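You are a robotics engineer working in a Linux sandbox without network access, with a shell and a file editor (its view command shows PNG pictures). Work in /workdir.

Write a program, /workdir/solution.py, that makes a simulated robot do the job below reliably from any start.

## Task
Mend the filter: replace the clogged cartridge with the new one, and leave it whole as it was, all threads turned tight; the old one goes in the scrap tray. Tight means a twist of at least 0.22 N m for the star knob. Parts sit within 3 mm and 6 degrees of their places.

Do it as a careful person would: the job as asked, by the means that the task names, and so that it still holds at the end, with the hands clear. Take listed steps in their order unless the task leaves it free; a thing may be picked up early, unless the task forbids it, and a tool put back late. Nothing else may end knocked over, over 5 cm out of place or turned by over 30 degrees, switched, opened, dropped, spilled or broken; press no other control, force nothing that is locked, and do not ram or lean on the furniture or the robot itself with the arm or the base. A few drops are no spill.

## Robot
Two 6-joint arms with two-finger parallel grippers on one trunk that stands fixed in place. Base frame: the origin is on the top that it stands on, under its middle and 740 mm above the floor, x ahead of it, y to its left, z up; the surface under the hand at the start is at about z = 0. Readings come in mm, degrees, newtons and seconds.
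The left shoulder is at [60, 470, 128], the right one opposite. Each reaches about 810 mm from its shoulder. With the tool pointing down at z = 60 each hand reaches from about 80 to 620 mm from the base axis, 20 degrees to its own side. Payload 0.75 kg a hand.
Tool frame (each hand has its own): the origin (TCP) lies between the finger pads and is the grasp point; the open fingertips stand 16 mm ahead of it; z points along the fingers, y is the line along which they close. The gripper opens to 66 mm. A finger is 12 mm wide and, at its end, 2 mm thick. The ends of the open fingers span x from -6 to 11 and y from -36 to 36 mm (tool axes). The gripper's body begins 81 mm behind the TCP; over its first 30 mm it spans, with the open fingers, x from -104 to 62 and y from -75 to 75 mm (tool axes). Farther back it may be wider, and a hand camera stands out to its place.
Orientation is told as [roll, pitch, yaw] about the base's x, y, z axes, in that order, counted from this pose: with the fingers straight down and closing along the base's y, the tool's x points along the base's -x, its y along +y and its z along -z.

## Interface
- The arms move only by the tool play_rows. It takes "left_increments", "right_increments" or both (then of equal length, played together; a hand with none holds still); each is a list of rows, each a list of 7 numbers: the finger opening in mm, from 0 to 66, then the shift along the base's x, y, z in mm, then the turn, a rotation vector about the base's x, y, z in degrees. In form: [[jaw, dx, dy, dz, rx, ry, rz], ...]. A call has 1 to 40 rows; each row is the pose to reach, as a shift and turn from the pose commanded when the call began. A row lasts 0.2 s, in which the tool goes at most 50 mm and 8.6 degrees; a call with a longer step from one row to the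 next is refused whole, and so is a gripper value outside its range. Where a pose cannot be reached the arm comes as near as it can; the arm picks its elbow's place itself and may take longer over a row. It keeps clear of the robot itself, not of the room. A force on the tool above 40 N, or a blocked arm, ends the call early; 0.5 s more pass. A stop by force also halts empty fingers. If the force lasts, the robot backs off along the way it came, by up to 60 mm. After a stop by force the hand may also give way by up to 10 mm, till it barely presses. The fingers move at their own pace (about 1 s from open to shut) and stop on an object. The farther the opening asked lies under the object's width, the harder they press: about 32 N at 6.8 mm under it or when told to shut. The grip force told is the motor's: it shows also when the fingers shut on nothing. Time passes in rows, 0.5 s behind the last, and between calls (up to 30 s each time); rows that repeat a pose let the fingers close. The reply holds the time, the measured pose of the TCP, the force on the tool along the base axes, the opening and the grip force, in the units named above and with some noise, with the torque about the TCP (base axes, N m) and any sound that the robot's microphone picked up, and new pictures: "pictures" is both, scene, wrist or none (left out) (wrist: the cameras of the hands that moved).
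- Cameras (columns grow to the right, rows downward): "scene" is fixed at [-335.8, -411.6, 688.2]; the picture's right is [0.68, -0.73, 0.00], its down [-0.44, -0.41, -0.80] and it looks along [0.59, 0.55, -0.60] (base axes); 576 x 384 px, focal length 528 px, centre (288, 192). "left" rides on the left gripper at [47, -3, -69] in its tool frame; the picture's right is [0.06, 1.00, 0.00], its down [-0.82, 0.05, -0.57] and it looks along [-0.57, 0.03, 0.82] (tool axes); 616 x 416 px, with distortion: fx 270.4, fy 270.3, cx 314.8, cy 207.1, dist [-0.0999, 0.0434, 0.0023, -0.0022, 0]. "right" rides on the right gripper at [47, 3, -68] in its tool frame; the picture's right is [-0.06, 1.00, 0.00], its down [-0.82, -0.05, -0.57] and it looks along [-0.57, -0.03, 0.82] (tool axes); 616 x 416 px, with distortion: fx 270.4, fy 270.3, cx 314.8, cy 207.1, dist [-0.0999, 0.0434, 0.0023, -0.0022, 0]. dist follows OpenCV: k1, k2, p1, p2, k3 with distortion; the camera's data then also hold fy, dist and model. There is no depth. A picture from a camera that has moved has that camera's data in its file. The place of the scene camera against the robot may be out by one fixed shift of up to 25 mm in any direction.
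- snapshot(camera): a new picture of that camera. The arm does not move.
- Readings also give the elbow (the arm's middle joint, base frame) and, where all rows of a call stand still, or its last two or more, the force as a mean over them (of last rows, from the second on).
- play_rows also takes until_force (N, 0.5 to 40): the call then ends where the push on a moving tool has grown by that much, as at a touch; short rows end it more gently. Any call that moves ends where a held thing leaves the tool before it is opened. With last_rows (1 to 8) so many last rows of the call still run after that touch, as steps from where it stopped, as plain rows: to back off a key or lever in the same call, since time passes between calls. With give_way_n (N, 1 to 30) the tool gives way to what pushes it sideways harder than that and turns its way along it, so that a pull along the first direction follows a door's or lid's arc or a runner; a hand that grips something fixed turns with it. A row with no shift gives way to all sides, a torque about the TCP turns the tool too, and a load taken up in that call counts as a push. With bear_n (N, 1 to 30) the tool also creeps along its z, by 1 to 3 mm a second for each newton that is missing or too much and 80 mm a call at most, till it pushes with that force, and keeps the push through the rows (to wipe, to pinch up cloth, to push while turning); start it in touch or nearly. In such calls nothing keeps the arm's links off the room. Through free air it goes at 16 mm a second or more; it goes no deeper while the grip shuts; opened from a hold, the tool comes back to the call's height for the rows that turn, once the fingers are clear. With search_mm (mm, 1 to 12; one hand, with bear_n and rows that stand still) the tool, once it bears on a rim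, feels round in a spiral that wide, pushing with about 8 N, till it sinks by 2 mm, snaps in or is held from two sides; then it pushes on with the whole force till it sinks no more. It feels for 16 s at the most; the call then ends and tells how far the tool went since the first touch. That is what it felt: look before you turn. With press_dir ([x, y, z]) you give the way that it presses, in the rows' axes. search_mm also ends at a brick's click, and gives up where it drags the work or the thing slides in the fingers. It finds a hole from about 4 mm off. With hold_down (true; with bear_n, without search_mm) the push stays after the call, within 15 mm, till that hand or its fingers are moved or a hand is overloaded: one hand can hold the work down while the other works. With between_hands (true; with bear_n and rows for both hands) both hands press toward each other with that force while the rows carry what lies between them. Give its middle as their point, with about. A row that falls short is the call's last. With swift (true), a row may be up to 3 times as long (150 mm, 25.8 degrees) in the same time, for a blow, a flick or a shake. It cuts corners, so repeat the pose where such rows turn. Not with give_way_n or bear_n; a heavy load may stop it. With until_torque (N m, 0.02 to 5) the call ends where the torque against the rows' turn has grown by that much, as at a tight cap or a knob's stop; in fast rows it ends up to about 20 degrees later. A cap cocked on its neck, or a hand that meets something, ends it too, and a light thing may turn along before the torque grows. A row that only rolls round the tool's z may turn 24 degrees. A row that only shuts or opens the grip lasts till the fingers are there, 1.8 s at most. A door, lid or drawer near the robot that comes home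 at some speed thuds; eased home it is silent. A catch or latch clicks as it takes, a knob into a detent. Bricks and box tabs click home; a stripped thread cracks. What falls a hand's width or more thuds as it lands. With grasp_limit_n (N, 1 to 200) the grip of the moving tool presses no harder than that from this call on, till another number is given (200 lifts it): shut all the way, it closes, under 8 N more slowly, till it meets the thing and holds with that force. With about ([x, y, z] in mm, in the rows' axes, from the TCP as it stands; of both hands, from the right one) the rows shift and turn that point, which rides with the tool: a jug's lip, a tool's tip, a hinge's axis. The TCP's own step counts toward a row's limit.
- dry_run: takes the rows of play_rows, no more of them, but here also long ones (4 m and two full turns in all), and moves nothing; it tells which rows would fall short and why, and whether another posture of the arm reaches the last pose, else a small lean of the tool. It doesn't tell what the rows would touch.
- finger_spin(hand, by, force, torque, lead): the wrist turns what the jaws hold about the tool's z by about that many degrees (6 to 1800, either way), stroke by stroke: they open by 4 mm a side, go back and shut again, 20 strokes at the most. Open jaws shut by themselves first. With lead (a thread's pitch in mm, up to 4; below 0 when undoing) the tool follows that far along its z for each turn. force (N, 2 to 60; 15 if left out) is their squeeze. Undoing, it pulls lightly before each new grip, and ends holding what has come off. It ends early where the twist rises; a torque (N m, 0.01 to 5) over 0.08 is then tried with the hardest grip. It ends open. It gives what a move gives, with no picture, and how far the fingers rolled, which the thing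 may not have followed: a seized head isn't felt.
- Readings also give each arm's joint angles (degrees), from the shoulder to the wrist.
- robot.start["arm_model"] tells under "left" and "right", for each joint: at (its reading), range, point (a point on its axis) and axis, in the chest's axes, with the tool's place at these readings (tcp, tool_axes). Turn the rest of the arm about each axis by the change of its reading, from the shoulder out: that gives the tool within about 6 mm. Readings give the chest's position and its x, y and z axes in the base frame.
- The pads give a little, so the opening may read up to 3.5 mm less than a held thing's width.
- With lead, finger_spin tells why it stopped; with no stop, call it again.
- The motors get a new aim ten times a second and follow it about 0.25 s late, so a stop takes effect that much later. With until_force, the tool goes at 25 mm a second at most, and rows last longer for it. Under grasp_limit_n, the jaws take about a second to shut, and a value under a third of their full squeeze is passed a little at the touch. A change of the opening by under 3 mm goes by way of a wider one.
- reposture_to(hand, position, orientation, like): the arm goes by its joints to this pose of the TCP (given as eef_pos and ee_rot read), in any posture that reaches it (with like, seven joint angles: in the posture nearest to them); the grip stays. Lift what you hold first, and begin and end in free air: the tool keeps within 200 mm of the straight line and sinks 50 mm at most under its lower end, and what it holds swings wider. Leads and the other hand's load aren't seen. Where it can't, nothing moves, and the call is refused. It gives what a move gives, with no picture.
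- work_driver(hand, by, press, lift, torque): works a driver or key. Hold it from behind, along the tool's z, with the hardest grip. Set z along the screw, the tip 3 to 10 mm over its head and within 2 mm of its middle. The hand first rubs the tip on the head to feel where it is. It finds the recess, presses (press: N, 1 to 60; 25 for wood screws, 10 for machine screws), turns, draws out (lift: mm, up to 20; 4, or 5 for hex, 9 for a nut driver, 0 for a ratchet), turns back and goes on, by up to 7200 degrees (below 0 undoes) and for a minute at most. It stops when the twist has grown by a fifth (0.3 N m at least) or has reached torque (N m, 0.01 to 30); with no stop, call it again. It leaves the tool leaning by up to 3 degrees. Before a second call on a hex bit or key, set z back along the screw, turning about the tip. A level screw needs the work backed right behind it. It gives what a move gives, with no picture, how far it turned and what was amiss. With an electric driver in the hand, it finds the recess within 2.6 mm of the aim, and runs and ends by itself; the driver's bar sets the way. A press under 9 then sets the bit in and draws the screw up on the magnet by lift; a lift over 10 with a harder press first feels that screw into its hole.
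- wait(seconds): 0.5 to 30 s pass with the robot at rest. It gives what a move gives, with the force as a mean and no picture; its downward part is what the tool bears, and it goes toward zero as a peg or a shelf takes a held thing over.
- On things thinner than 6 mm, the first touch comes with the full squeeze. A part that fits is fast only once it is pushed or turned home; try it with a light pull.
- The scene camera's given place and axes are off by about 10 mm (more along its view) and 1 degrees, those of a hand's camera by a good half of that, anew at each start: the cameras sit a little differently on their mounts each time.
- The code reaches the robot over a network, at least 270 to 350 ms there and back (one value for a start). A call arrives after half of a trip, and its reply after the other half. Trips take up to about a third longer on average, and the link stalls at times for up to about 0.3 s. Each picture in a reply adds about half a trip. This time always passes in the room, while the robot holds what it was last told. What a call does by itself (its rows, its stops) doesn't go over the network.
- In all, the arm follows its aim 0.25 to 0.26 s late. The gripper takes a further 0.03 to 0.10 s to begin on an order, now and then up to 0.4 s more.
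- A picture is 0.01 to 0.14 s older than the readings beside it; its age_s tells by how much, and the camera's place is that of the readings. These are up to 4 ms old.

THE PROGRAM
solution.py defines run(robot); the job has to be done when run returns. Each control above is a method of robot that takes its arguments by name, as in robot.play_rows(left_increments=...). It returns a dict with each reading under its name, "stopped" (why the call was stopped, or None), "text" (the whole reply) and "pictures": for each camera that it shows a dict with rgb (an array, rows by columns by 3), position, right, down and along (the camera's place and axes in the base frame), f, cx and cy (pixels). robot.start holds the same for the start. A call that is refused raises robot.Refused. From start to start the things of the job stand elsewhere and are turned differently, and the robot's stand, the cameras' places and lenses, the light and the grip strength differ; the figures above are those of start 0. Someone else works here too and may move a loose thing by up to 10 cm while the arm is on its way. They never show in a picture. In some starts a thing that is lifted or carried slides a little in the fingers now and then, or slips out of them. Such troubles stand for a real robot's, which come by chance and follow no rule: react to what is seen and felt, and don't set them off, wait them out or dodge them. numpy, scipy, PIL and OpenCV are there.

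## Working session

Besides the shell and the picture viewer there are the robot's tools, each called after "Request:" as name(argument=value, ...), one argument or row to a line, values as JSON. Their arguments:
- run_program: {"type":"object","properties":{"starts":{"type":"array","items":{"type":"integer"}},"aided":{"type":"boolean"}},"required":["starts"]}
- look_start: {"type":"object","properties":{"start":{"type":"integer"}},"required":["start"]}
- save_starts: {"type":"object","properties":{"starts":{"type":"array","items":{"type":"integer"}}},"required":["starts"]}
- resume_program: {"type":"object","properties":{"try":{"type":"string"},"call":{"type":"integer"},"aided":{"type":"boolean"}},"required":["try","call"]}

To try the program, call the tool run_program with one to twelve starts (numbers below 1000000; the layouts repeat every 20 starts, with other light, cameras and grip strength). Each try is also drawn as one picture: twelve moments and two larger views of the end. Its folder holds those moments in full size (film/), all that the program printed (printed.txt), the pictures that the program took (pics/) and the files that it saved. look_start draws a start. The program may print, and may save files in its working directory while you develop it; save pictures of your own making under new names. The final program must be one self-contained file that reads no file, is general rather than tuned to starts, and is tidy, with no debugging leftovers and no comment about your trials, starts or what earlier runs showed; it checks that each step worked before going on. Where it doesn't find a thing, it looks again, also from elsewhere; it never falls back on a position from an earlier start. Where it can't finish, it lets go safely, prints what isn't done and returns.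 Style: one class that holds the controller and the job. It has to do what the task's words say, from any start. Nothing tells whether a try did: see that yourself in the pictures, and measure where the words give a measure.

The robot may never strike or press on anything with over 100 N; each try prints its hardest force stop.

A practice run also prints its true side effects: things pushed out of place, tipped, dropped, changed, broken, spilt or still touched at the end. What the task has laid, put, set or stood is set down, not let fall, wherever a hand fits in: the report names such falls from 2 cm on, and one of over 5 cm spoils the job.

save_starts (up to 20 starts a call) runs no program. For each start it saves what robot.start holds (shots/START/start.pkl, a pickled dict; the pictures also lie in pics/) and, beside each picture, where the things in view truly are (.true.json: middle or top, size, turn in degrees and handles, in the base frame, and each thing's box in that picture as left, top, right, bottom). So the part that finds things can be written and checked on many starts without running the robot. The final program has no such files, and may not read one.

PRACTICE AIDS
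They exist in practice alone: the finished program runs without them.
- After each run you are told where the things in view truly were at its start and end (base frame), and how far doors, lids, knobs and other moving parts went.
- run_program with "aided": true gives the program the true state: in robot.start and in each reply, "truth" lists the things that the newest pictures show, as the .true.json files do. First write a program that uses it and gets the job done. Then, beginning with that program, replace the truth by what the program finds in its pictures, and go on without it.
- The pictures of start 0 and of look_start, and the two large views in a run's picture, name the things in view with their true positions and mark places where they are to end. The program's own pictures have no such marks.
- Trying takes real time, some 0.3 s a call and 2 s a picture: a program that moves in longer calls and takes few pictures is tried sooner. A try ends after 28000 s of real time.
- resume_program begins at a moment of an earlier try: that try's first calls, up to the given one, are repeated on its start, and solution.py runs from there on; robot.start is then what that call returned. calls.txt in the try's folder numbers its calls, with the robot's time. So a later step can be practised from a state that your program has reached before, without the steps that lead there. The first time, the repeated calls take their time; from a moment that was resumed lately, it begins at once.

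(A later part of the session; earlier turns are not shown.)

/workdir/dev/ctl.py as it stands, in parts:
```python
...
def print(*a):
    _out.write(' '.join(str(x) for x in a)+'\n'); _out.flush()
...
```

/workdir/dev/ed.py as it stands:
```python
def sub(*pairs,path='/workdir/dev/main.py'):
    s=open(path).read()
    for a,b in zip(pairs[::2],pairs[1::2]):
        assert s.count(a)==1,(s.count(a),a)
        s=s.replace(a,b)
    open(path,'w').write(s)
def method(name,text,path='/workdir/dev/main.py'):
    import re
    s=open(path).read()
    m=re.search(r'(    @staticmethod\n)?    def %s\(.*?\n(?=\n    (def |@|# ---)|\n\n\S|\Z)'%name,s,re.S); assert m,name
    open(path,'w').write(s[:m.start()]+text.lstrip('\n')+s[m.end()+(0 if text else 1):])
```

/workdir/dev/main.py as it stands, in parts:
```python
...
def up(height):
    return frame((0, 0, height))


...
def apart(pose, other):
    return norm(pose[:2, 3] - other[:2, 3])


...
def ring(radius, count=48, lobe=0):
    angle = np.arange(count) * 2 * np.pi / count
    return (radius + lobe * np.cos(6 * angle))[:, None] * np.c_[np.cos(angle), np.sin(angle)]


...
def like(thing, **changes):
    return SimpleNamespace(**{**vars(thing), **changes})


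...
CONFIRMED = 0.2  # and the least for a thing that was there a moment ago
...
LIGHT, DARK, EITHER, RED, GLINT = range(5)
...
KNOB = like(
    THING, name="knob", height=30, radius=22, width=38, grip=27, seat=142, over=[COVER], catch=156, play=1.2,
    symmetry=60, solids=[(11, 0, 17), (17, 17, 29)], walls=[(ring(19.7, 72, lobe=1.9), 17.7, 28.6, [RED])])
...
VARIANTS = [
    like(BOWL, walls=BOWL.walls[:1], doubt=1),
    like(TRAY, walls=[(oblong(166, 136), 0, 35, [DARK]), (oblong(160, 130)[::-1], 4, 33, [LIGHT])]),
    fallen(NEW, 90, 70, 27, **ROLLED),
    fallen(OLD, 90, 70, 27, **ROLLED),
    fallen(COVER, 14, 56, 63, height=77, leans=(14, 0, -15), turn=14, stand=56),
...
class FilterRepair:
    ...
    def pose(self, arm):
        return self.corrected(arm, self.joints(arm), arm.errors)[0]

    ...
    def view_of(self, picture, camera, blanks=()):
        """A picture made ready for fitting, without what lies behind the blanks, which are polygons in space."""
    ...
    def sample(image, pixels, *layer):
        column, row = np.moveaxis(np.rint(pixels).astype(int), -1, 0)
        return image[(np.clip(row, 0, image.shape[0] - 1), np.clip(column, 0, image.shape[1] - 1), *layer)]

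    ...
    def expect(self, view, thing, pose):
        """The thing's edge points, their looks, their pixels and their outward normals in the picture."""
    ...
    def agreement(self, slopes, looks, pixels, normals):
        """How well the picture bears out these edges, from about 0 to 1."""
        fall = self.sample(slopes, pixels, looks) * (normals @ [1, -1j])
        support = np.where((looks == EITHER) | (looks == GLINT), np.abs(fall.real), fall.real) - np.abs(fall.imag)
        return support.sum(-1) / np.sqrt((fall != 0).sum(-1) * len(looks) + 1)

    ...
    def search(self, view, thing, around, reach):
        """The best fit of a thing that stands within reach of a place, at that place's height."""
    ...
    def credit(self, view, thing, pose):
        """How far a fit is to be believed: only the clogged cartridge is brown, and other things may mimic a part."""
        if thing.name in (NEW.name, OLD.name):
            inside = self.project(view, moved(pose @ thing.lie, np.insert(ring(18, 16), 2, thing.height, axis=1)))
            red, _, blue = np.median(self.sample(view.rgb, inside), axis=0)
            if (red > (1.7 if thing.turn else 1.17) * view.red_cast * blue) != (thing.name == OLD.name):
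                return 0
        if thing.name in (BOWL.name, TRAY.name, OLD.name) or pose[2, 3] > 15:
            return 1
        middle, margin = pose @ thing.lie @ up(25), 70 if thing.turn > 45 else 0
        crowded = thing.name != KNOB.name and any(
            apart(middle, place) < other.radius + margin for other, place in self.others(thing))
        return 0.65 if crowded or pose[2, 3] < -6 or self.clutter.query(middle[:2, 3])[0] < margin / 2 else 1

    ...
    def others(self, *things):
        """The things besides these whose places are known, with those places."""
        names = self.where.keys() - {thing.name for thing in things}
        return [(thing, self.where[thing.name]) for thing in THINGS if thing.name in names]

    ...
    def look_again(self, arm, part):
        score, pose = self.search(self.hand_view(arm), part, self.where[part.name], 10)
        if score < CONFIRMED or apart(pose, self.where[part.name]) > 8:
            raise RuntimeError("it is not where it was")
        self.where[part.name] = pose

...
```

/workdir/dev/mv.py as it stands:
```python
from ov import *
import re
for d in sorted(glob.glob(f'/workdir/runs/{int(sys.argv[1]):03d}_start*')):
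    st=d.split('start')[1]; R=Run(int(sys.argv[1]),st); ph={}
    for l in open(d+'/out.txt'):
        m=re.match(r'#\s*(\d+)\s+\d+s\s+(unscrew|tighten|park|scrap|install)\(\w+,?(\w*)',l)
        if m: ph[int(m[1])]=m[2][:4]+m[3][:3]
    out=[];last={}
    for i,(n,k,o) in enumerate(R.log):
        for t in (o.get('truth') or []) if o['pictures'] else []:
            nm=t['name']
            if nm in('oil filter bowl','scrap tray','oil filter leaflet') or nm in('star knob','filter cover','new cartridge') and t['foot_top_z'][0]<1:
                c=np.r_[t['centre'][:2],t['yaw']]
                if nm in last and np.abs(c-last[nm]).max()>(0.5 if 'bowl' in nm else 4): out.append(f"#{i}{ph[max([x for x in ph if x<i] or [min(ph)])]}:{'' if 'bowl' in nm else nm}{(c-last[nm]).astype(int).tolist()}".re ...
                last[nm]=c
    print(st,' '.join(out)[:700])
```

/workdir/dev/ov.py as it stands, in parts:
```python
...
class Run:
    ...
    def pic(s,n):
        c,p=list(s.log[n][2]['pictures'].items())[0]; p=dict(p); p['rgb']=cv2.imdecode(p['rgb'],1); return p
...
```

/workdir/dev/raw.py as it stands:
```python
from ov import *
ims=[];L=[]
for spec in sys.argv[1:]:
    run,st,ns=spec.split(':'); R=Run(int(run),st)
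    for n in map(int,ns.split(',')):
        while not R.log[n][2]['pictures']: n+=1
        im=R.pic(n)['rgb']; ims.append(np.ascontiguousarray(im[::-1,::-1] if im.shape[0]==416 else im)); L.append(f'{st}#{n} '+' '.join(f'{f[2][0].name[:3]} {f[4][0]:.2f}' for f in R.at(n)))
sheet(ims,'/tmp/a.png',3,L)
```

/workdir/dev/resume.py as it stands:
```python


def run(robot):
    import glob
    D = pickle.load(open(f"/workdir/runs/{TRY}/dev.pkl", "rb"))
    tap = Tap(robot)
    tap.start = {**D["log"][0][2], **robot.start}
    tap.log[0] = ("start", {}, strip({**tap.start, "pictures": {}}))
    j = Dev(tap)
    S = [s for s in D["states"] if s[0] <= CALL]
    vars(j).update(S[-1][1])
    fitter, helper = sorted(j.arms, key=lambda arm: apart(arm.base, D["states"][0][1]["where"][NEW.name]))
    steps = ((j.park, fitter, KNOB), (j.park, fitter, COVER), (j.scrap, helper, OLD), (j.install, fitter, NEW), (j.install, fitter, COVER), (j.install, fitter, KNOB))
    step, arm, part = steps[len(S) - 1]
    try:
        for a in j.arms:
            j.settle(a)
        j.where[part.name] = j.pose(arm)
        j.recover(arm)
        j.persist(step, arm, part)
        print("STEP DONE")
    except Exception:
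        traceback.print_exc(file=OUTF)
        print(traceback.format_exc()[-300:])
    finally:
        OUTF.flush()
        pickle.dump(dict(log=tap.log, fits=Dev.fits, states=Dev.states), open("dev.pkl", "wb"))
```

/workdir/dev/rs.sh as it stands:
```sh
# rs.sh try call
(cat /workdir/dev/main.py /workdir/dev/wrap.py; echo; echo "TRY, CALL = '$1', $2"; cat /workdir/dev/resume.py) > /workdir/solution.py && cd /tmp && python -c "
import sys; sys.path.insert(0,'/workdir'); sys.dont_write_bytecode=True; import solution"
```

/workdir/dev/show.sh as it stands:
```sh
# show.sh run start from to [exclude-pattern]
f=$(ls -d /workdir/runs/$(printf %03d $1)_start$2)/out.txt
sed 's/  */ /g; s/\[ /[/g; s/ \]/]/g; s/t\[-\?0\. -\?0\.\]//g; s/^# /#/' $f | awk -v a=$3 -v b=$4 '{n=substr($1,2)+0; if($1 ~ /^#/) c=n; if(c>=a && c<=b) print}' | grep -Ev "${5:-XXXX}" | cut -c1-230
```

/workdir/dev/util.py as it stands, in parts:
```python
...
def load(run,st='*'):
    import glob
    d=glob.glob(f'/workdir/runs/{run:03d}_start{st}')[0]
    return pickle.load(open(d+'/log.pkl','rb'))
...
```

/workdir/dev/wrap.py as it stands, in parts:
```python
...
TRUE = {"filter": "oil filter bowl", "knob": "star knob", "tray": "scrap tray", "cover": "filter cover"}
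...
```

```bash
cd /workdir/dev; cat > t31.py <<'E'
from ov import *
import os
S=[]
for d in sorted(glob.glob('/workdir/runs/0[23]*_start*')):
    run,st=d.split('/')[-1].split('_start')
    if int(run)<25 or not os.path.exists(d+'/dev.pkl'): continue
    txt=open(d+'/out.txt').read()
    import re
    if not re.search(r'search\(cover.*TRUE \[.* 3[234]\.\]',txt): continue
    R=Run(int(run),st); k=0
    for f in R.fits:
        th=f[2][0]
        if f[0]=='search' and th.name=='cover' and getattr(th,'turn',0)==100:
            t=f[5].get('filter cover')
            if not t or not 31<t['centre'][2]<35: continue
            mid=(f[4][1]@th.lie@up(32))[:3,3]
            if norm(mid[:2]-t['centre'][:2])<10 and k<8:
                k+=1
                p=R.pic(f[1][0]); S.append((f'{run}:{st}#{f[1][0]}',p,f[1],f[4],t['centre'],R.log[0][2]))
pickle.dump(S,open('/tmp/lying.pkl','wb')); print(len(S))
E
python t31.py; cat > t32.py <<'E'
from ov import *
S=pickle.load(open('/tmp/lying.pkl','rb'))
base=[v for v in VARIANTS if v.turn==100][0]
j=FilterRepair(SimpleNamespace(start=S[0][5]))
W=[(32,0,0),(37,0,0),(44,7,12),(44,7,7),(44,12,12),(37,7,7),(36.9,12,36),(36.9,36,36),(32,42,42),(20,42,64.5),(19,64.7,64.7),(4.9,65,65)]
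print(W)
rows=[]
for tag,p,meta,res,c,_ in S:
    v=j.view_of(p,*meta[1:]); sc,pose=j.search(v,base,res[1],10)
    r=[]
    for w in W:
        th=like(base,walls=[(ring(w[0]),w[1],w[2],[EITHER])])
        try:
            e=j.expect(v,th,pose); n=(j.sample(v.clear,e[2])>0).sum(); r.append((j.agreement(v.slopes,*e[1:]) if n else 0,n))
        except Exception as ex: r.append((0,0))
    rows.append(r)
    print(f'{tag:12s} {sc:.2f} z{pose[2,3]:5.1f} d{norm((v.camera-pose)[:3,3]):4.0f}',' '.join(f'{a:5.2f}/{n:<3d}' for a,n in r))
E
python t32.py | head -90
```

```text
44
[(32, 0, 0), (37, 0, 0), (44, 7, 12), (44, 7, 7), (44, 12, 12), (37, 7, 7), (36.9, 12, 36), (36.9, 36, 36), (32, 42, 42), (20, 42, 64.5), (19, 64.7, 64.7), (4.9, 65, 65)]
026:11#156   0.50 z  0.8 d 324  0.36/48   0.33/48   0.49/31   0.30/31   0.48/25   0.02/25   0.62/26   0.53/25   0.40/26   0.77/27   0.58/28   0.00/0  
026:11#158   0.53 z -0.3 d 289  0.50/48   0.45/48   0.50/31   0.33/31   0.50/24   0.26/25   0.42/26   0.41/25   0.58/26   0.75/27   0.69/28   0.00/0  
026:11#178   0.49 z  2.1 d 295  0.00/0    0.42/16   0.23/19   0.16/16   0.44/19   0.26/13   0.59/33   0.53/18   0.51/23   0.66/26   0.52/28   0.00/0  
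026:11#180   0.52 z -0.6 d 287  0.53/48   0.43/48   0.53/31   0.34/31   0.53/24   0.18/25   0.52/26   0.49/25   0.46/26   0.74/27   0.61/28   0.00/0  
027:19#472   0.39 z -2.1 d 396  0.00/0    0.40/26   0.25/32   0.19/32   0.22/30   0.18/26   0.52/30   0.49/26   0.28/26   0.53/27   0.34/29   0.00/0  
027:19#487   0.24 z -6.6 d 380  0.38/48   0.35/48   0.36/32   0.54/32   0.20/24  -0.06/26   0.52/26   0.50/26   0.19/24   0.40/26   0.15/28   0.00/0  
027:19#489   0.30 z -4.9 d 385  0.27/48   0.32/48   0.22/32   0.20/32   0.09/24  -0.06/26   0.39/26   0.32/26   0.29/26   0.28/27   0.18/28   0.00/0  
027:19#491   0.34 z -3.3 d 287  0.00/0    0.44/26   0.27/32   0.15/32   0.26/28   0.37/26   0.30/30   0.31/26   0.36/26   0.35/26   0.24/28   0.00/0  
027:23#411   0.39 z -9.3 d 308  0.55/48   0.68/48   0.71/40   0.56/40   0.64/24   0.48/24   0.37/20   0.37/20   0.53/10   0.47/16   0.48/14   0.00/0  
027:23#426   0.50 z  1.3 d 299  0.46/31   0.40/31   0.55/26   0.21/26   0.60/24   0.20/22   0.60/25   0.61/25   0.51/21   0.49/25   0.47/28   0.00/0  
027:23#428   0.47 z -1.8 d 300  0.42/48   0.49/48   0.38/32   0.28/32   0.34/24   0.06/26   0.70/26   0.65/25   0.38/26   0.41/27   0.37/28   0.00/0  
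027:23#441   0.49 z -1.5 d 300  0.41/48   0.48/48   0.38/32   0.28/32   0.34/24   0.06/26   0.65/26   0.59/26   0.48/26   0.47/27   0.32/28   0.00/0  
027:23#454   0.44 z -1.0 d 299  0.42/48   0.46/48   0.39/32   0.14/32   0.42/24  -0.01/26   0.71/26   0.64/25   0.39/26   0.26/27   0.24/28   0.00/0  
027:23#460   0.55 z -3.2 d 384  0.50/48   0.62/48   0.58/25   0.47/26   0.52/16   0.18/25   0.56/12   0.56/13   0.41/9    0.45/7    0.32/8    0.00/0  
027:23#462   0.41 z -2.7 d 396  0.39/48   0.45/48   0.34/32   0.30/32   0.35/25   0.07/26   0.48/27   0.46/26   0.44/26   0.29/27   0.16/28   0.00/0  
027:23#464   0.45 z -2.1 d 415  0.00/0    0.56/19   0.26/21   0.05/21   0.32/20   0.04/19   0.56/23   0.54/21   0.41/27   0.46/27   0.42/29   0.00/0  
028:74#267   0.27 z -7.1 d 297  0.10/48   0.23/48   0.20/38   0.15/38   0.13/23   0.08/25   0.79/21   0.79/21   0.79/11   0.68/17   0.62/15   0.00/0  
028:74#269   0.37 z -0.8 d 299  0.17/48   0.23/48   0.26/38   0.23/38   0.08/23   0.09/25   0.49/21   0.49/21   0.74/11   0.59/17   0.61/16   0.00/0  
029:83#273   0.31 z -0.3 d 276  0.00/0    0.00/0    0.00/0    0.00/0    0.00/0    0.00/0    0.23/17   0.23/17   0.51/18   0.60/25   0.54/28   0.00/0  
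029:85#155   0.65 z -3.2 d 312  0.48/37   0.68/38   0.62/38   0.62/38   0.51/13   0.50/13   0.62/6    0.62/6    0.00/0    0.00/0    0.00/0    0.00/0  
029:85#157   0.51 z -3.9 d 273  0.52/48   0.44/48   0.43/34   0.54/34   0.43/23   0.33/24   0.77/21   0.73/23   0.68/14   0.47/21   0.40/21   0.00/0  
029:85#165   0.39 z -3.0 d 367  0.17/48   0.44/48   0.37/48   0.37/48   0.46/24   0.36/25   0.30/13   0.30/13   0.00/0    0.00/0    0.00/0    0.00/0  
029:85#175   0.58 z -3.4 d 314  0.41/37   0.61/38   0.58/37   0.54/37   0.54/13   0.54/13   0.47/7    0.47/7    0.00/0    0.00/0    0.00/0    0.00/0  
029:85#177   0.49 z -3.3 d 273  0.54/48   0.42/48   0.38/35   0.45/35   0.39/23   0.24/25   0.72/21   0.68/23   0.67/13   0.49/21   0.42/21   0.00/0  
030:18#35    0.47 z -1.0 d 307  0.35/48   0.56/48   0.47/39   0.56/39   0.39/23   0.53/24   0.39/21   0.39/21   0.65/11   0.23/17   0.29/16   0.00/0  
030:18#37    0.50 z -1.6 d 296  0.24/48   0.63/48   0.54/35   0.55/35   0.48/23   0.53/25   0.48/21   0.39/25   0.64/15   0.11/23   0.01/23   0.00/0  
030:18#41    0.41 z -0.6 d 167  0.00/0    0.58/15   0.52/29   0.50/22   0.54/29   0.00/0    0.60/33   0.24/29   0.25/37   0.25/26   0.00/0    0.00/0  
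030:18#45    0.53 z  1.9 d  99  0.00/0    0.00/0    0.60/25   0.79/18   0.61/25   0.00/0    0.63/40   0.68/36   0.73/35   0.30/52   0.52/48   0.72/48 
031:85#8     0.64 z -3.4 d 312  0.48/38   0.66/38   0.62/38   0.63/38   0.50/13   0.50/13   0.61/6    0.61/6    0.00/0    0.00/0    0.00/0    0.00/0  
031:85#10    0.49 z -3.5 d 272  0.52/48   0.44/48   0.36/34   0.50/34   0.35/23   0.27/24   0.76/21   0.72/23   0.69/14   0.40/21   0.37/21   0.00/0  
031:85#14    0.55 z -2.9 d 187  0.48/31   0.53/36   0.50/27   0.61/27   0.45/21   0.38/23   0.83/19   0.75/23   0.59/13   0.35/21   0.19/20   0.00/0  
031:85#17    0.37 z -4.3 d 129  0.06/35   0.36/31   0.46/18   0.35/18   0.48/13   0.24/17   0.43/7    0.38/9    0.05/1    0.06/1    0.00/0    0.00/0  
031:85#25    0.51 z -3.6 d 274  0.47/48   0.44/48   0.42/34   0.50/34   0.43/23   0.26/24   0.76/21   0.69/24   0.70/14   0.44/22   0.39/22   0.00/0  
031:85#29    0.55 z -3.6 d 185  0.46/31   0.54/35   0.48/27   0.59/27   0.42/21   0.38/23   0.80/19   0.72/23   0.70/13   0.33/21   0.15/20   0.00/0  
031:85#32    0.37 z -4.8 d 130  0.07/35   0.36/30   0.47/18   0.36/18   0.48/13   0.25/18   0.42/7    0.33/9   -0.00/1    0.07/1    0.00/0    0.00/0  
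031:85#41    0.51 z -3.8 d 274  0.47/48   0.45/48   0.44/34   0.55/34   0.40/23   0.31/24   0.73/21   0.66/24   0.68/14   0.43/22   0.39/21   0.00/0  
032:85#8     0.54 z  1.4 d 304  0.48/39   0.58/39   0.50/38   0.51/38   0.31/13   0.57/14   0.56/8    0.56/8    0.00/0    0.00/0    0.00/0    0.00/0  
032:85#10    0.51 z -3.4 d 275  0.55/48   0.43/48   0.44/35   0.47/35   0.47/23   0.35/25   0.69/21   0.65/23   0.77/13   0.47/21   0.46/21   0.00/0  
032:85#13    0.49 z -2.5 d 188  0.48/48   0.43/42   0.48/26   0.53/26   0.47/21   0.12/23   0.64/20   0.60/23   0.59/14   0.41/22   0.26/22   0.00/0  
032:85#15    0.27 z -3.6 d 135  0.14/35   0.34/31   0.14/19   0.46/19   0.14/15   0.18/21   0.39/10   0.38/12   0.29/6    0.11/7    0.06/8    0.00/0  
032:85#22    0.51 z -3.6 d 272  0.50/48   0.41/48   0.42/34   0.49/34   0.44/23   0.34/24   0.74/21   0.66/24   0.73/14   0.47/22   0.37/22   0.00/0  
032:85#25    0.51 z -2.8 d 188  0.46/48   0.48/46   0.47/27   0.55/27   0.43/21   0.10/23   0.69/20   0.65/23   0.54/15   0.44/22   0.35/23   0.00/0  
032:85#27    0.23 z -2.7 d 135  0.17/36   0.26/30   0.15/17   0.50/18   0.14/13   0.23/18   0.37/9    0.37/10   0.28/5    0.09/6   -0.01/7    0.00/0  
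032:85#34    0.50 z -3.3 d 273  0.51/48   0.40/48   0.44/34   0.50/34   0.44/23   0.32/24   0.74/21   0.67/24   0.74/14   0.45/22   0.43/21   0.00/0  
```

```bash
cd /workdir/dev; python - <<'E'
from ed import *
sub('''for other, place in self.others(thing))
        return 0.65''','''for other, place in self.others(thing, KNOB))
        return 0.65''','''        if score < CONFIRMED or apart(pose, self.where[part.name]) > 8:''','''        if score < (CONFIRMED / 2 if part.turn else CONFIRMED) or apart(pose, self.where[part.name]) > 8:''')
E
awk 'length>120' main.py; sh rs.sh 029_start85 149
```

```text
(no output)
```

Request:
resume_program(
  try="029_start85",
  call=149,
  aided=true,
)

```text
start 85: the program ran to its end; ended at 1017 s after 231 calls; force stops 0; side effects: none; picture: runs/033_start85/film.png
truly, at the start (base frame, mm): new cartridge middle [234.0, -226.0, 45.0], turned -57.0 degrees; filter cover middle [140.0, -50.0, 110.0], turned -90.0 degrees; star knob middle [140.0, -50.0, 157.0], turned -90.0 degrees; filter scrap top [156.0, 243.0, 4.0], turned -119.0 degrees; oil filter leaflet middle [401.0, -55.0, 133.0], turned -89.0 degrees; oil filter bowl middle [140.0, -50.0, 78.0], turned -90.0 degrees; scrap tray middle [156.0, 243.0, 18.0], turned -119.0 degrees
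truly, at the end (base frame, mm): new cartridge middle [247.0, -246.0, 45.0], turned -60.0 degrees; filter cover middle [343.0, -447.0, 33.0], turned -4.0 degrees; star knob middle [339.0, -538.0, 15.0], turned -164.0 degrees; clogged cartridge middle [140.0, -50.0, 67.0], turned -90.0 degrees; filter scrap top [156.0, 243.0, 4.0], turned -119.0 degrees; scrap tray middle [156.0, 243.0, 18.0], turned -119.0 degrees; oil filter leaflet middle [401.0, -55.0, 133.0], turned -89.0 degrees
cover: it is not where it was
cover: it is not where it was
STEP DONE
```

```bash
cd /workdir/dev; sh show.sh 33 85 0 240 'has_way.*False|go\(|search.*,(120|200)\)|align|nudge|ease|approach|take\(' | head -90; cp main.py main_v8.py; sh rs.sh 026_start19 154
```

```text
#2 346s recover(right)
#4 348s set_jaws(right,66) -> [256.1 -281.8 241.5]t[0.3 0.3]b-142 F[1.8 0.8 0.] Tz -0.02 w 65.9
#6 351s persist(fn,right,cover)
#6 351s park(right,cover)
#6 351s pick_up(right,cover)
#6 351s find(right,cover)
#11 364s has_way(right,[141.6 -232.5 53.2]t[-1.6 -27.6]b123,cover) -> True
#11 364s set_right(right,cover,cover,-25,0,[49.4 -39.9 56.]t[24.2 -13.4]b-173)
#13 381s search(cover,[156. -170.7 -2.8]t[0.3 -0.6]b-64,10) -> (0.32,[156.3 -170.4 -2.7]t[0.3 -0.5]b-64) TRUE [169. -194. 33.]
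#15 386s search(cover,[156.3 -170.4 -2.7]t[0.3 -0.5]b-64,10) -> (0.13,[156. -171. -2.6]t[0.1 -0.2]b-64) TRUE [169. -194. 33.]
#19 393s set_jaws(right,0) -> [141.9 -233.4 51.7]t[-1.8 -27.3]b122 F[0.8 1.3 0.3] Tz -0.02 w 9.5
#21 401s search(new cartridge,[233.7 -219.6 0.]t[-0.3 0.1]b3,125) -> (0.34,[247.6 -238.1 -1.3]t[-0.3 0.]b1) TRUE [247. -246. 45.]
#21 401s free_spot(right,[49.4 -39.9 56.]t[24.2 -13.4]b-173,[-5.4 0. 27.4]t[-38.3 -0.]b180) -> [344.9 -470. 0.]b60
#27 427s lower(right,[404.1 -447.2 56.]t[23.7 14.3]b-113,25)
#36 443s set_jaws(right,66) -> [405.7 -447. 48.2]t[23.5 14.4]b-113 F[0.1 0.7 -0.4] Tz -0.05 w 65.9
#37 446s find(right,cover)
#41 454s has_way(right,[364.3 -410.2 52.8]t[30.2 23.6]b38,cover) -> True
#41 454s set_right(right,cover,cover,-42,0,[51.4 38. 54.9]t[38.3 -0.]b0)
#45 476s search(cover,[347.1 -471.7 -2.1]t[0.7 0.6]b38,10) -> (0.43,[346.3 -473.3 -0.8]t[0.1 0.1]b38) TRUE [363. -467. 33.]
#49 483s search(cover,[346.3 -473.3 -0.8]t[0.1 0.1]b38,10) -> (0.59,[346.4 -474.1 -0.5]t[0.5 0.4]b39) TRUE [363. -467. 33.]
#51 488s set_jaws(right,0) -> [360.5 -413.3 53.4]t[30.5 24.4]b38 F[-1.5 -0.3 3.8] Tz 0.04 w 10.1
#53 490s search(new cartridge,[233.7 -219.6 0.]t[-0.3 0.1]b3,125) -> (0.64,[244.8 -238.7 -0.5]t[0.2 -0.2]b5) TRUE [247. -246. 45.]
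#53 490s free_spot(right,[51.4 38. 54.9]t[38.3 -0.]b0,[-5.4 0. 27.4]t[-38.3 -0.]b180) -> [314.6 -483.3 0.]b122
#58 513s lower(right,[255.1 -459.9 54.9]t[-20.3 32.5]b122,25)
#65 526s set_jaws(right,66) -> [257.6 -458.8 54.6]t[-20.8 32.5]b120 F[-1.3 -0.2 0.6] Tz -0.02 w 65.9
#66 529s find(right,cover)
#69 534s has_way(right,[255. -456. 51.4]t[-20.5 32.4]b-58,cover) -> True
#69 534s set_right(right,cover,cover,-42,0,[51.4 38. 54.9]t[38.3 -0.]b180)
#71 551s search(cover,[314.6 -479. -3.5]t[-0.4 0.6]b122,10) -> (0.46,[315.8 -482. -5.]t[-0.3 0.5]b121) TRUE [302. -468. 33.]
#74 557s search(cover,[315.8 -482. -5.]t[-0.3 0.5]b121,10) -> (0.42,[315.3 -482.6 -4.4]t[-0.1 0.2]b121) TRUE [303. -469. 33.]
#75 560s set_jaws(right,0) -> [257.5 -458.5 48.7]t[-19.8 32.6]b-59 F[-2.1 -0.8 3.1] Tz 0.04 w 9.7
#77 563s search(new cartridge,[244.8 -238.7 0.]t[0.2 -0.2]b5,125) -> (0.62,[244.6 -239.3 -0.3]t[0.2 0.]b-1) TRUE [247. -246. 45.]
#77 563s free_spot(right,[51.4 38. 54.9]t[38.3 -0.]b180,[-5.4 0. 27.4]t[-38.3 -0.]b180) -> [338.7 -410.7 0.]b-113
#81 584s lower(right,[353.6 -472.9 54.9]t[-15. -35.3]b67,25)
#90 600s set_jaws(right,66) -> [354.4 -473.9 47.5]t[-15.1 -35.3]b66 F[-2. 0. 0.1] Tz 0.07 w 65.9
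#91 603s find(right,cover)
#95 614s has_way(right,[356.2 -476.5 51.6]t[-15.3 -35.1]b66,cover) -> True
#95 614s set_right(right,cover,cover,-42,0,[51.4 38. 54.9]t[38.3 -0.]b180)
#98 634s search(cover,[341.9 -414.2 -3.4]t[-0.2 -0.4]b-114,10) -> (0.52,[340.8 -411.8 -3.3]t[-0. -0.1]b-114) TRUE [332. -441. 33.]
#100 639s search(cover,[340.8 -411.8 -3.3]t[-0. -0.1]b-114,10) -> (0.47,[340.6 -412.2 -2.1]b-114) TRUE [332. -441. 33.]
#104 646s set_jaws(right,0) -> [355.3 -475.9 51.4]t[-15.4 -34.8]b66 F[1.1 0.4 -0.1] Tz 0.09 w 9.4
#106 648s search(new cartridge,[244.6 -239.3 0.]t[0.2 0.]b-1,125) -> (0.64,[244.4 -238.8 -0.2]t[0.3 -0.2]b-6) TRUE [247. -246. 45.]
#106 648s free_spot(right,[51.4 38. 54.9]t[38.3 -0.]b180,[-5.4 0. 27.4]t[-38.3 -0.]b180) -> [338.7 -410.7 0.]b-113
#110 669s lower(right,[353.6 -472.9 54.9]t[-15. -35.3]b67,25)
#118 684s set_jaws(right,66) -> [354.4 -474.6 50.6]t[-15.5 -35.]b67 F[0.6 -0.1 -0.6] Tz 0.06 w 65.7
#119 686s find(right,cover)
#123 698s has_way(right,[359.5 -472. 49.6]t[-11.7 -36.5]b72,cover) -> True
#123 698s set_right(right,cover,cover,-42,0,[51.4 38. 54.9]t[38.3 -0.]b180)
#126 718s search(cover,[339. -411.6 -5.4]t[-0.2 -0.5]b-108,10) -> (0.09,[350.7 -395.3 -9.]t[0.1 -0.1]b-39) TRUE [367. -358. 33.]
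#126 718s take RAISED RuntimeError it is not where it was
#126 718s set_right RAISED RuntimeError it is not where it was
#126 718s pick_up RAISED RuntimeError it is not where it was
#126 718s park RAISED RuntimeError it is not where it was
#126 718s recover(right)
#128 721s set_jaws(right,66) -> [360.7 -473.4 108.5]t[-11.9 -36.1]b72 F[-0.7 -0.1 0.5] Tz 0.11 w 65.7
#131 728s park(right,cover)
#131 728s pick_up(right,cover)
#131 728s find(right,cover)
#136 746s has_way(right,[363.7 -388.8 65.7]t[28.3 -4.3]b171,cover) -> True
#136 746s set_right(right,cover,cover,30,150,[-4. 38. 66.9]t[-28.6 -0.]b0)
#139 761s search(cover,[365.5 -350.7 -1.2]t[0. 0.2]b-2,10) -> (0.57,[364.8 -350.1 -1.3]t[-0.1 0.]b-0) TRUE [367. -358. 33.]
#142 766s search(cover,[364.8 -350.1 -1.3]t[-0.1 0.]b-0,10) -> (0.54,[365. -349.8 -1.3]t[0.1 -0.2]b0) TRUE [367. -358. 33.]
#143 768s set_jaws(right,0) -> [363.7 -388.1 64.4]t[28.4 -4.3]b171 F[1.7 0.1 3.4] Tz -0.02 w 11.9
#145 777s search(new cartridge,[244.4 -238.8 0.]t[0.3 -0.2]b-6,125) -> (0.63,[244.3 -238.6 -0.3]t[0.4 -0.3]b-5) TRUE [247. -246. 45.]
#145 777s free_spot(right,[3.9 38. 55.]t[27.8 -0.]b0,[-4. 38. 66.9]t[-28.6 -0.]b0) -> [344.9 -470. 0.]b-125
#151 797s lower(right,[373.8 -495. 55.]t[-15.9 -22.8]b-125,25)
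#159 812s set_jaws(right,66) -> [378.1 -494.8 52.5]t[-16.7 -22.7]b-126 F[-2.9 0. 0.6] Tz 0.01 w 65.9
#160 815s find(right,cover)
#166 835s has_way(right,[365. -430.6 21.6]t[15. 35.3]b67,cover) -> True
#166 835s set_right(right,cover,cover,42,0,[-5.4 0. 27.4]t[-38.3 -0.]b180)
#169 857s search(cover,[362.9 -435.5 -5.8]t[-0.1 -0.3]b-113,10) -> (0.24,[362.5 -438.8 -5.3]t[-0.1 -0.2]b-111) TRUE [353. -463. 33.]
#172 865s search(cover,[362.5 -438.8 -5.3]t[-0.1 -0.2]b-111,10) -> (0.12,[359.7 -446.3 -5.3]t[-0.1 -0.]b20) TRUE [355. -464. 33.]
#172 865s take RAISED RuntimeError it is not where it was
#172 865s set_right RAISED RuntimeError it is not where it was
#172 865s pick_up RAISED RuntimeError it is not where it was
#172 865s park RAISED RuntimeError it is not where it was
#172 865s recover(right)
#174 868s set_jaws(right,66) -> [364.3 -432.9 21.1]t[14. 35.7]b69 F[-0.9 -0.4 1.] Tz -0.01 w 65.9
#177 877s park(right,cover)
#177 877s pick_up(right,cover)
#177 877s find(right,cover)
#180 885s has_way(right,[369.5 -433.2 23.8]t[26.3 30.]b78,cover) -> True
#180 885s set_right(right,cover,cover,42,0,[-5.4 1.5 27.2]t[-38.3 11.]b-167)
#183 907s search(cover,[365.8 -437.3 -3.5]t[-0.2 -0.5]b-115,10) -> (0.27,[362.3 -442.6 -2.4]t[0. 0.1]b-111) TRUE [355. -464. 33.]
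#186 915s search(cover,[362.3 -442.6 -2.4]t[0. 0.1]b-111,10) -> (0.22,[363.7 -442.6 -2.2]t[0. 0.1]b-114) TRUE [357. -466. 33.]
#190 922s set_jaws(right,0) -> [367.2 -438.5 31.1]t[25.4 30.5]b78 F[4.8 0.6 -0.8] Tz 0.03 w 39.3
#192 925s search(new cartridge,[244.3 -238.6 0.]t[0.4 -0.3]b-5,125) -> (0.66,[244. -238.9 0.1]t[0.3 -0.2]b-5) TRUE [247. -246. 45.]
#192 925s free_spot(right,[6.6 1.5 70.3]t[47.2 11.]b-161,[-5.4 1.5 27.2]t[-38.3 11.]b-167) -> [341.4 -425.4 0.]b-116
#196 951s lower(right,[339.9 -432. 70.3]t[-10.8 -47.2]b83,25)
#203 964s set_jaws(right,66) -> [339.4 -433.4 67.7]t[-10.4 -47.2]b82 F[0.4 -0.3 -1.5] Tz 0.02 w 65.9
```

Request:
resume_program(
  try="026_start19",
  call=154,
  aided=true,
)

```text
start 19: the program ran to its end; ended at 471 s after 58 calls; force stops 0; side effects: none; picture: runs/034_start19/film.png
truly, at the start (base frame, mm): new cartridge middle [132.0, -247.0, 45.0], turned -131.0 degrees; filter cover middle [190.0, 0.0, 110.0], turned -90.0 degrees; star knob middle [190.0, 0.0, 157.0], turned -90.0 degrees; filter scrap top [240.0, 273.0, 4.0], turned -91.0 degrees; oil filter leaflet middle [440.0, -128.0, 133.0], turned -98.0 degrees; oil filter bowl middle [190.0, 0.0, 78.0], turned -90.0 degrees; scrap tray middle [240.0, 273.0, 18.0], turned -91.0 degrees
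truly, at the end (base frame, mm): new cartridge middle [132.0, -247.0, 45.0], turned -131.0 degrees; filter cover middle [344.0, -450.0, 33.0], turned 50.0 degrees; star knob middle [341.0, -525.0, 15.0], turned -162.0 degrees; clogged cartridge middle [190.0, 1.0, 67.0], turned -92.0 degrees; filter scrap top [240.0, 273.0, 4.0], turned -91.0 degrees; oil filter leaflet middle [484.0, -131.0, 133.0], turned -86.0 degrees; scrap tray middle [240.0, 273.0, 18.0], turned -91.0 degrees
STEP DONE
```

```bash
cd /workdir/dev; python mv.py 34 | head -20; python - <<'E'
from ov import *
R=Run(34,19)
for n,(nm,kw,o) in enumerate(R.log):
    for t in o.get('truth') or []:
        if 'leaflet' in t['name'] and o.get('pictures'): print(n,t['centre'])
E
sh show.sh 33 85 60 125 'go\(|search|align|nudge|ease|approach|take\(' | head -40
```

```text
19 #33parkcov:oil filter leaflet[44,-3,12]
8 [440.0, -128.0, 133.0]
10 [440.0, -128.0, 133.0]
13 [440.0, -128.0, 133.0]
15 [440.0, -128.0, 133.0]
18 [440.0, -128.0, 133.0]
33 [484.0, -131.0, 133.0]
37 [484.0, -131.0, 133.0]
40 [484.0, -131.0, 133.0]
44 [484.0, -131.0, 133.0]
45 [484.0, -131.0, 133.0]
51 [484.0, -131.0, 133.0]
#65 526s set_jaws(right,66) -> [257.6 -458.8 54.6]t[-20.8 32.5]b120 F[-1.3 -0.2 0.6] Tz -0.02 w 65.9
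#66 529s find(right,cover)
#68 534s has_way(right,[317.5 -483.5 23.9]t[20.5 -32.4]b-58,cover) -> False
#68 534s has_way(right,[317.5 -483.5 23.9]t[20.5 -32.4]b122,cover) -> False
#68 534s has_way(right,[318.8 -482.7 23.7]t[29.8 -26.5]b-71,cover) -> False
#68 534s has_way(right,[318.8 -482.7 23.7]t[29.8 -26.5]b109,cover) -> False
#68 534s has_way(right,[316.2 -484.4 23.7]t[11.2 -38.3]b-45,cover) -> False
#68 534s has_way(right,[316.2 -484.4 23.7]t[11.2 -38.3]b135,cover) -> False
#69 534s has_way(right,[255. -456. 51.4]t[-20.5 32.4]b-58,cover) -> True
#69 534s set_right(right,cover,cover,-42,0,[51.4 38. 54.9]t[38.3 -0.]b180)
#75 560s set_jaws(right,0) -> [257.5 -458.5 48.7]t[-19.8 32.6]b-59 F[-2.1 -0.8 3.1] Tz 0.04 w 9.7
#77 563s free_spot(right,[51.4 38. 54.9]t[38.3 -0.]b180,[-5.4 0. 27.4]t[-38.3 -0.]b180) -> [338.7 -410.7 0.]b-113
#81 584s lower(right,[353.6 -472.9 54.9]t[-15. -35.3]b67,25)
#90 600s set_jaws(right,66) -> [354.4 -473.9 47.5]t[-15.1 -35.3]b66 F[-2. 0. 0.1] Tz 0.07 w 65.9
#91 603s find(right,cover)
#95 614s has_way(right,[356.2 -476.5 51.6]t[-15.3 -35.1]b66,cover) -> True
#95 614s set_right(right,cover,cover,-42,0,[51.4 38. 54.9]t[38.3 -0.]b180)
#104 646s set_jaws(right,0) -> [355.3 -475.9 51.4]t[-15.4 -34.8]b66 F[1.1 0.4 -0.1] Tz 0.09 w 9.4
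#106 648s free_spot(right,[51.4 38. 54.9]t[38.3 -0.]b180,[-5.4 0. 27.4]t[-38.3 -0.]b180) -> [338.7 -410.7 0.]b-113
#110 669s lower(right,[353.6 -472.9 54.9]t[-15. -35.3]b67,25)
#118 684s set_jaws(right,66) -> [354.4 -474.6 50.6]t[-15.5 -35.]b67 F[0.6 -0.1 -0.6] Tz 0.06 w 65.7
#119 686s find(right,cover)
#122 698s has_way(right,[342.1 -406.9 21.9]t[22.2 33.2]b85,cover) -> False
#123 698s has_way(right,[359.5 -472. 49.6]t[-11.7 -36.5]b72,cover) -> True
#123 698s set_right(right,cover,cover,-42,0,[51.4 38. 54.9]t[38.3 -0.]b180)
```

```bash
cd /workdir/dev; sh show.sh 34 19 0 40 'search.*,(120|200)\)|nudge' | head -70; python raw.py 34:19:10,13,15,33
```

```text
#2 342s recover(right)
#3 343s ease(right) -> [227.9 -98.4 237.1]t[0.1 0.7]b-121 F[-1.6 -3. -2.] Tz 0.01 w 65.9
#4 344s set_jaws(right,66) -> [228. -98.4 237.2]t[0.1 0.7]b-121 F[-1.6 -2.9 -1.9] Tz -0.03 w 65.9
#5 345s go(right,[228. -98.4 237.2]t[0.1 0.7]b-121) -> [228. -98.3 237.3]t[0.1 0.7]b-121 F[0.3 -0.9 -1.3] Tz 0.00 w 65.9
#6 346s persist(fn,right,cover)
#6 346s park(right,cover)
#6 346s pick_up(right,cover)
#6 346s find(right,cover)
#7 348s go(right,[209.5 -139.5 205.]b-114) -> [209.9 -139.5 203.3]t[0.3 0.1]b-115 F[1.9 5.4 1.9] Tz 0.00 w 65.9
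#9 359s go(right,[193.9 -81.5 205.]b-109) -> [194. -81.8 205.7]t[-0.1 -0.1]b-109 F[-1.5 -4.8 -2.9] Tz -0.01 w 65.9
#11 359s has_way(right,[209. -38.2 159.7]b-71,cover) -> True
#11 359s set_right(right,cover,cover,0,0,[0. 0. 75.]b180)
#11 359s take(right,cover,0,[0. 0. 75.]b180)
#11 359s approach(right,cover,0,[0. 0. 75.]b180)
#12 369s go(right,[209. -38.2 204.7]b-71) -> [208.8 -36.9 205.2]t[-0.1 0.1]b-71 F[-1.9 -6.3 -3.2] Tz 0.01 w 65.9
#13 369s search(cover,[209. -38.2 84.7]t[0.1 -0.2]b109,10) -> (0.60,[208.6 -37.8 84.5]t[0.1 -0.4]b109) TRUE [198. -20. 134.]
#13 369s align(right,[208.6 -37.8 205.2]b-71) -> [208.8 -36.9 205.2]t[-0.1 0.1]b-71 F[-1.9 -6.3 -3.2] Tz 0.01 w 65.9
#14 373s go(right,[208.6 -37.8 159.5]b-71) -> [207.5 -37.4 158.3]t[0.3 0.1]b-71 F[0.4 0.7 1.2] Tz -0.01 w 65.9
#15 373s search(cover,[208.6 -37.8 84.5]t[0.1 -0.4]b109,10) -> (0.65,[208.4 -37.6 84.3]t[0.1 -0.3]b109) TRUE [198. -20. 134.]
#15 373s align(right,[208.4 -37.6 159.3]b-71) -> [207.5 -37.4 158.3]t[0.3 0.1]b-71 F[0.4 0.7 1.2] Tz -0.01 w 65.9
#16 376s set_jaws(right,0) -> [208. -37.5 157.5]t[0.4 0.1]b-70 F[-0.6 1.1 7.2] Tz 0.07 w 38.9
#17 380s go(right,[208. -37.5 241.1]t[0.4 0.1]b-70) -> [209.7 -37. 237.5]t[0.2 0.4]b-71 F[-0.6 -3.1 -3.7] Tz 0.00 w 38.9
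#18 380s search(new cartridge,[141.2 -251.3 0.]t[-0.3 0.1]b1,125) -> (0.63,[141.1 -251.6 -0.4]t[-0.4 0.3]b-1) TRUE [132. -247. 45.]
#18 380s free_spot(right,[5.1 0. 62.1]t[36.8 -0.]b180,[0. 0. 75.]b180) -> [281.4 -290.6 0.]b-21
#19 385s go(right,[210. -37.1 251.1]t[0.4 -0.1]b-109) -> [210.6 -35.4 248.7]t[0.4 0.1]b-109 F[-2.1 -6.1 -5.4] Tz 0.00 w 38.9
#20 389s go(right,[281.3 -290.2 251.1]t[0.2 -0.3]b-141) -> [281.1 -288.7 248.]t[0.6 -0.2]b-141 F[4.1 3.9 -0.1] Tz -0.01 w 38.9
#21 394s go(right,[281.4 -290.6 125.]b159) -> [281.3 -291.5 124.2]t[-0. 0.2]b159 F[0.6 0.2 0.1] Tz 0.02 w 38.9
#22 397s go(right,[286.2 -292.5 112.1]t[34.4 -13.2]b159) -> [286.8 -291.9 112.4]t[34.1 -13.3]b159 F[-5. -1.5 -1.1] Tz -0.09 w 38.9
#22 397s lower(right,[286.2 -292.5 62.1]t[34.4 -13.2]b159,25)
#23 400s go(right,[286.2 -292.5 85.1]t[34.4 -13.2]b159) -> [286.3 -292.7 84.7]t[34.1 -13.3]b159 F[0.5 0.8 1.9] Tz 0.01 w 38.9
#24 402s go(right,[286.2 -292.5 78.1]t[34.4 -13.2]b159) -> [285.7 -292.8 76.7]t[34. -13.3]b159 F[-0.6 -0.3 2.3] Tz 0.05 w 38.9
#25 403s go(right,[286.2 -292.5 71.1]t[34.4 -13.2]b159) -> [287.2 -292.4 70.1]t[34. -13.4]b159 F[-2.2 -0.6 2.] Tz -0.01 w 38.9
#26 405s go(right,[286.2 -292.5 64.1]t[34.4 -13.2]b159) -> [287.1 -292.3 62.2]t[34.2 -13.2]b159 F[0.3 -0.2 1.5] Tz 0.03 w 38.9
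#27 407s go(right,[286.2 -292.5 59.1]t[34.4 -13.2]b159) -> [286.8 -292.6 59.7]t[34.2 -13.5]b160 F[1.4 -0.2 7.8] Tz 0.04 w 38.9
#27 407s let_go(right)
#28 408s ease(right) -> [286.9 -292.6 59.7]t[34.2 -13.6]b160 F[-0.2 -0.7 0.3] Tz -0.04 w 38.9
#29 409s set_jaws(right,66) -> [286.9 -292.8 59.6]t[34.2 -13.5]b160 F[0.2 -0.2 0.4] Tz -0.04 w 65.9
#30 412s go(right,[286.9 -292.8 99.6]t[34.2 -13.5]b160) -> [287.9 -293.2 99.5]t[34.1 -13.1]b160 F[0. 0.1 -2.4] Tz -0.06 w 65.9
#30 412s find(right,cover)
#31 415s go(right,[287.9 -293.2 205.]t[34.1 -13.1]b160) -> [288.5 -292.4 205.8]t[34. -12.9]b159 F[0.2 0. -2.7] Tz -0.08 w 65.9
#32 420s go(right,[246.4 -319. 205.]b-141) -> [247.4 -319.8 204.3]t[-0. 0.1]b-141 F[2.4 1.4 1.7] Tz -0.02 w 65.9
#34 420s has_way(right,[282.6 -292.9 64.3]b-92,cover) -> True
#34 420s take(right,cover,50,[0. 0. 64.]b180)
#34 420s approach(right,cover,50,[0. 0. 64.]b180)
#35 425s go(right,[282.6 -292.9 201.]b-92) -> [284.9 -292.2 202.3]t[-0.4 -0.4]b-92 F[-0.8 -0.3 0.2] Tz 0.00 w 65.9
#36 428s go(right,[282.6 -292.9 98.3]b-92) -> [282.3 -293.5 99.5]t[-0.2 0.2]b-91 F[0.5 0.3 2.5] Tz 0.01 w 65.9
#37 428s search(cover,[282.6 -292.9 0.3]t[0.6 0.]b-23,10) -> (0.75,[283.4 -291.5 -0.8]t[0.2 0.1]b-0) TRUE [281. -287. 33.]
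#38 430s align(right,[283.4 -291.5 99.5]b-91) -> [283. -290.9 98.4]t[-0.4 -0.4]b-91 F[0.1 -0.4 2.1] Tz 0.00 w 65.9
#39 432s go(right,[283.4 -291.5 63.2]b-91) -> [285. -291.9 63.8]t[-0.2 0.1]b-91 F[0.5 0. 1.7] Tz 0.02 w 65.9
#40 432s search(cover,[283.4 -291.5 -0.8]t[0.2 0.1]b-0,10) -> (0.71,[283.3 -291.2 -0.8]t[0.2 0.2]b-2) TRUE [281. -287. 33.]
```

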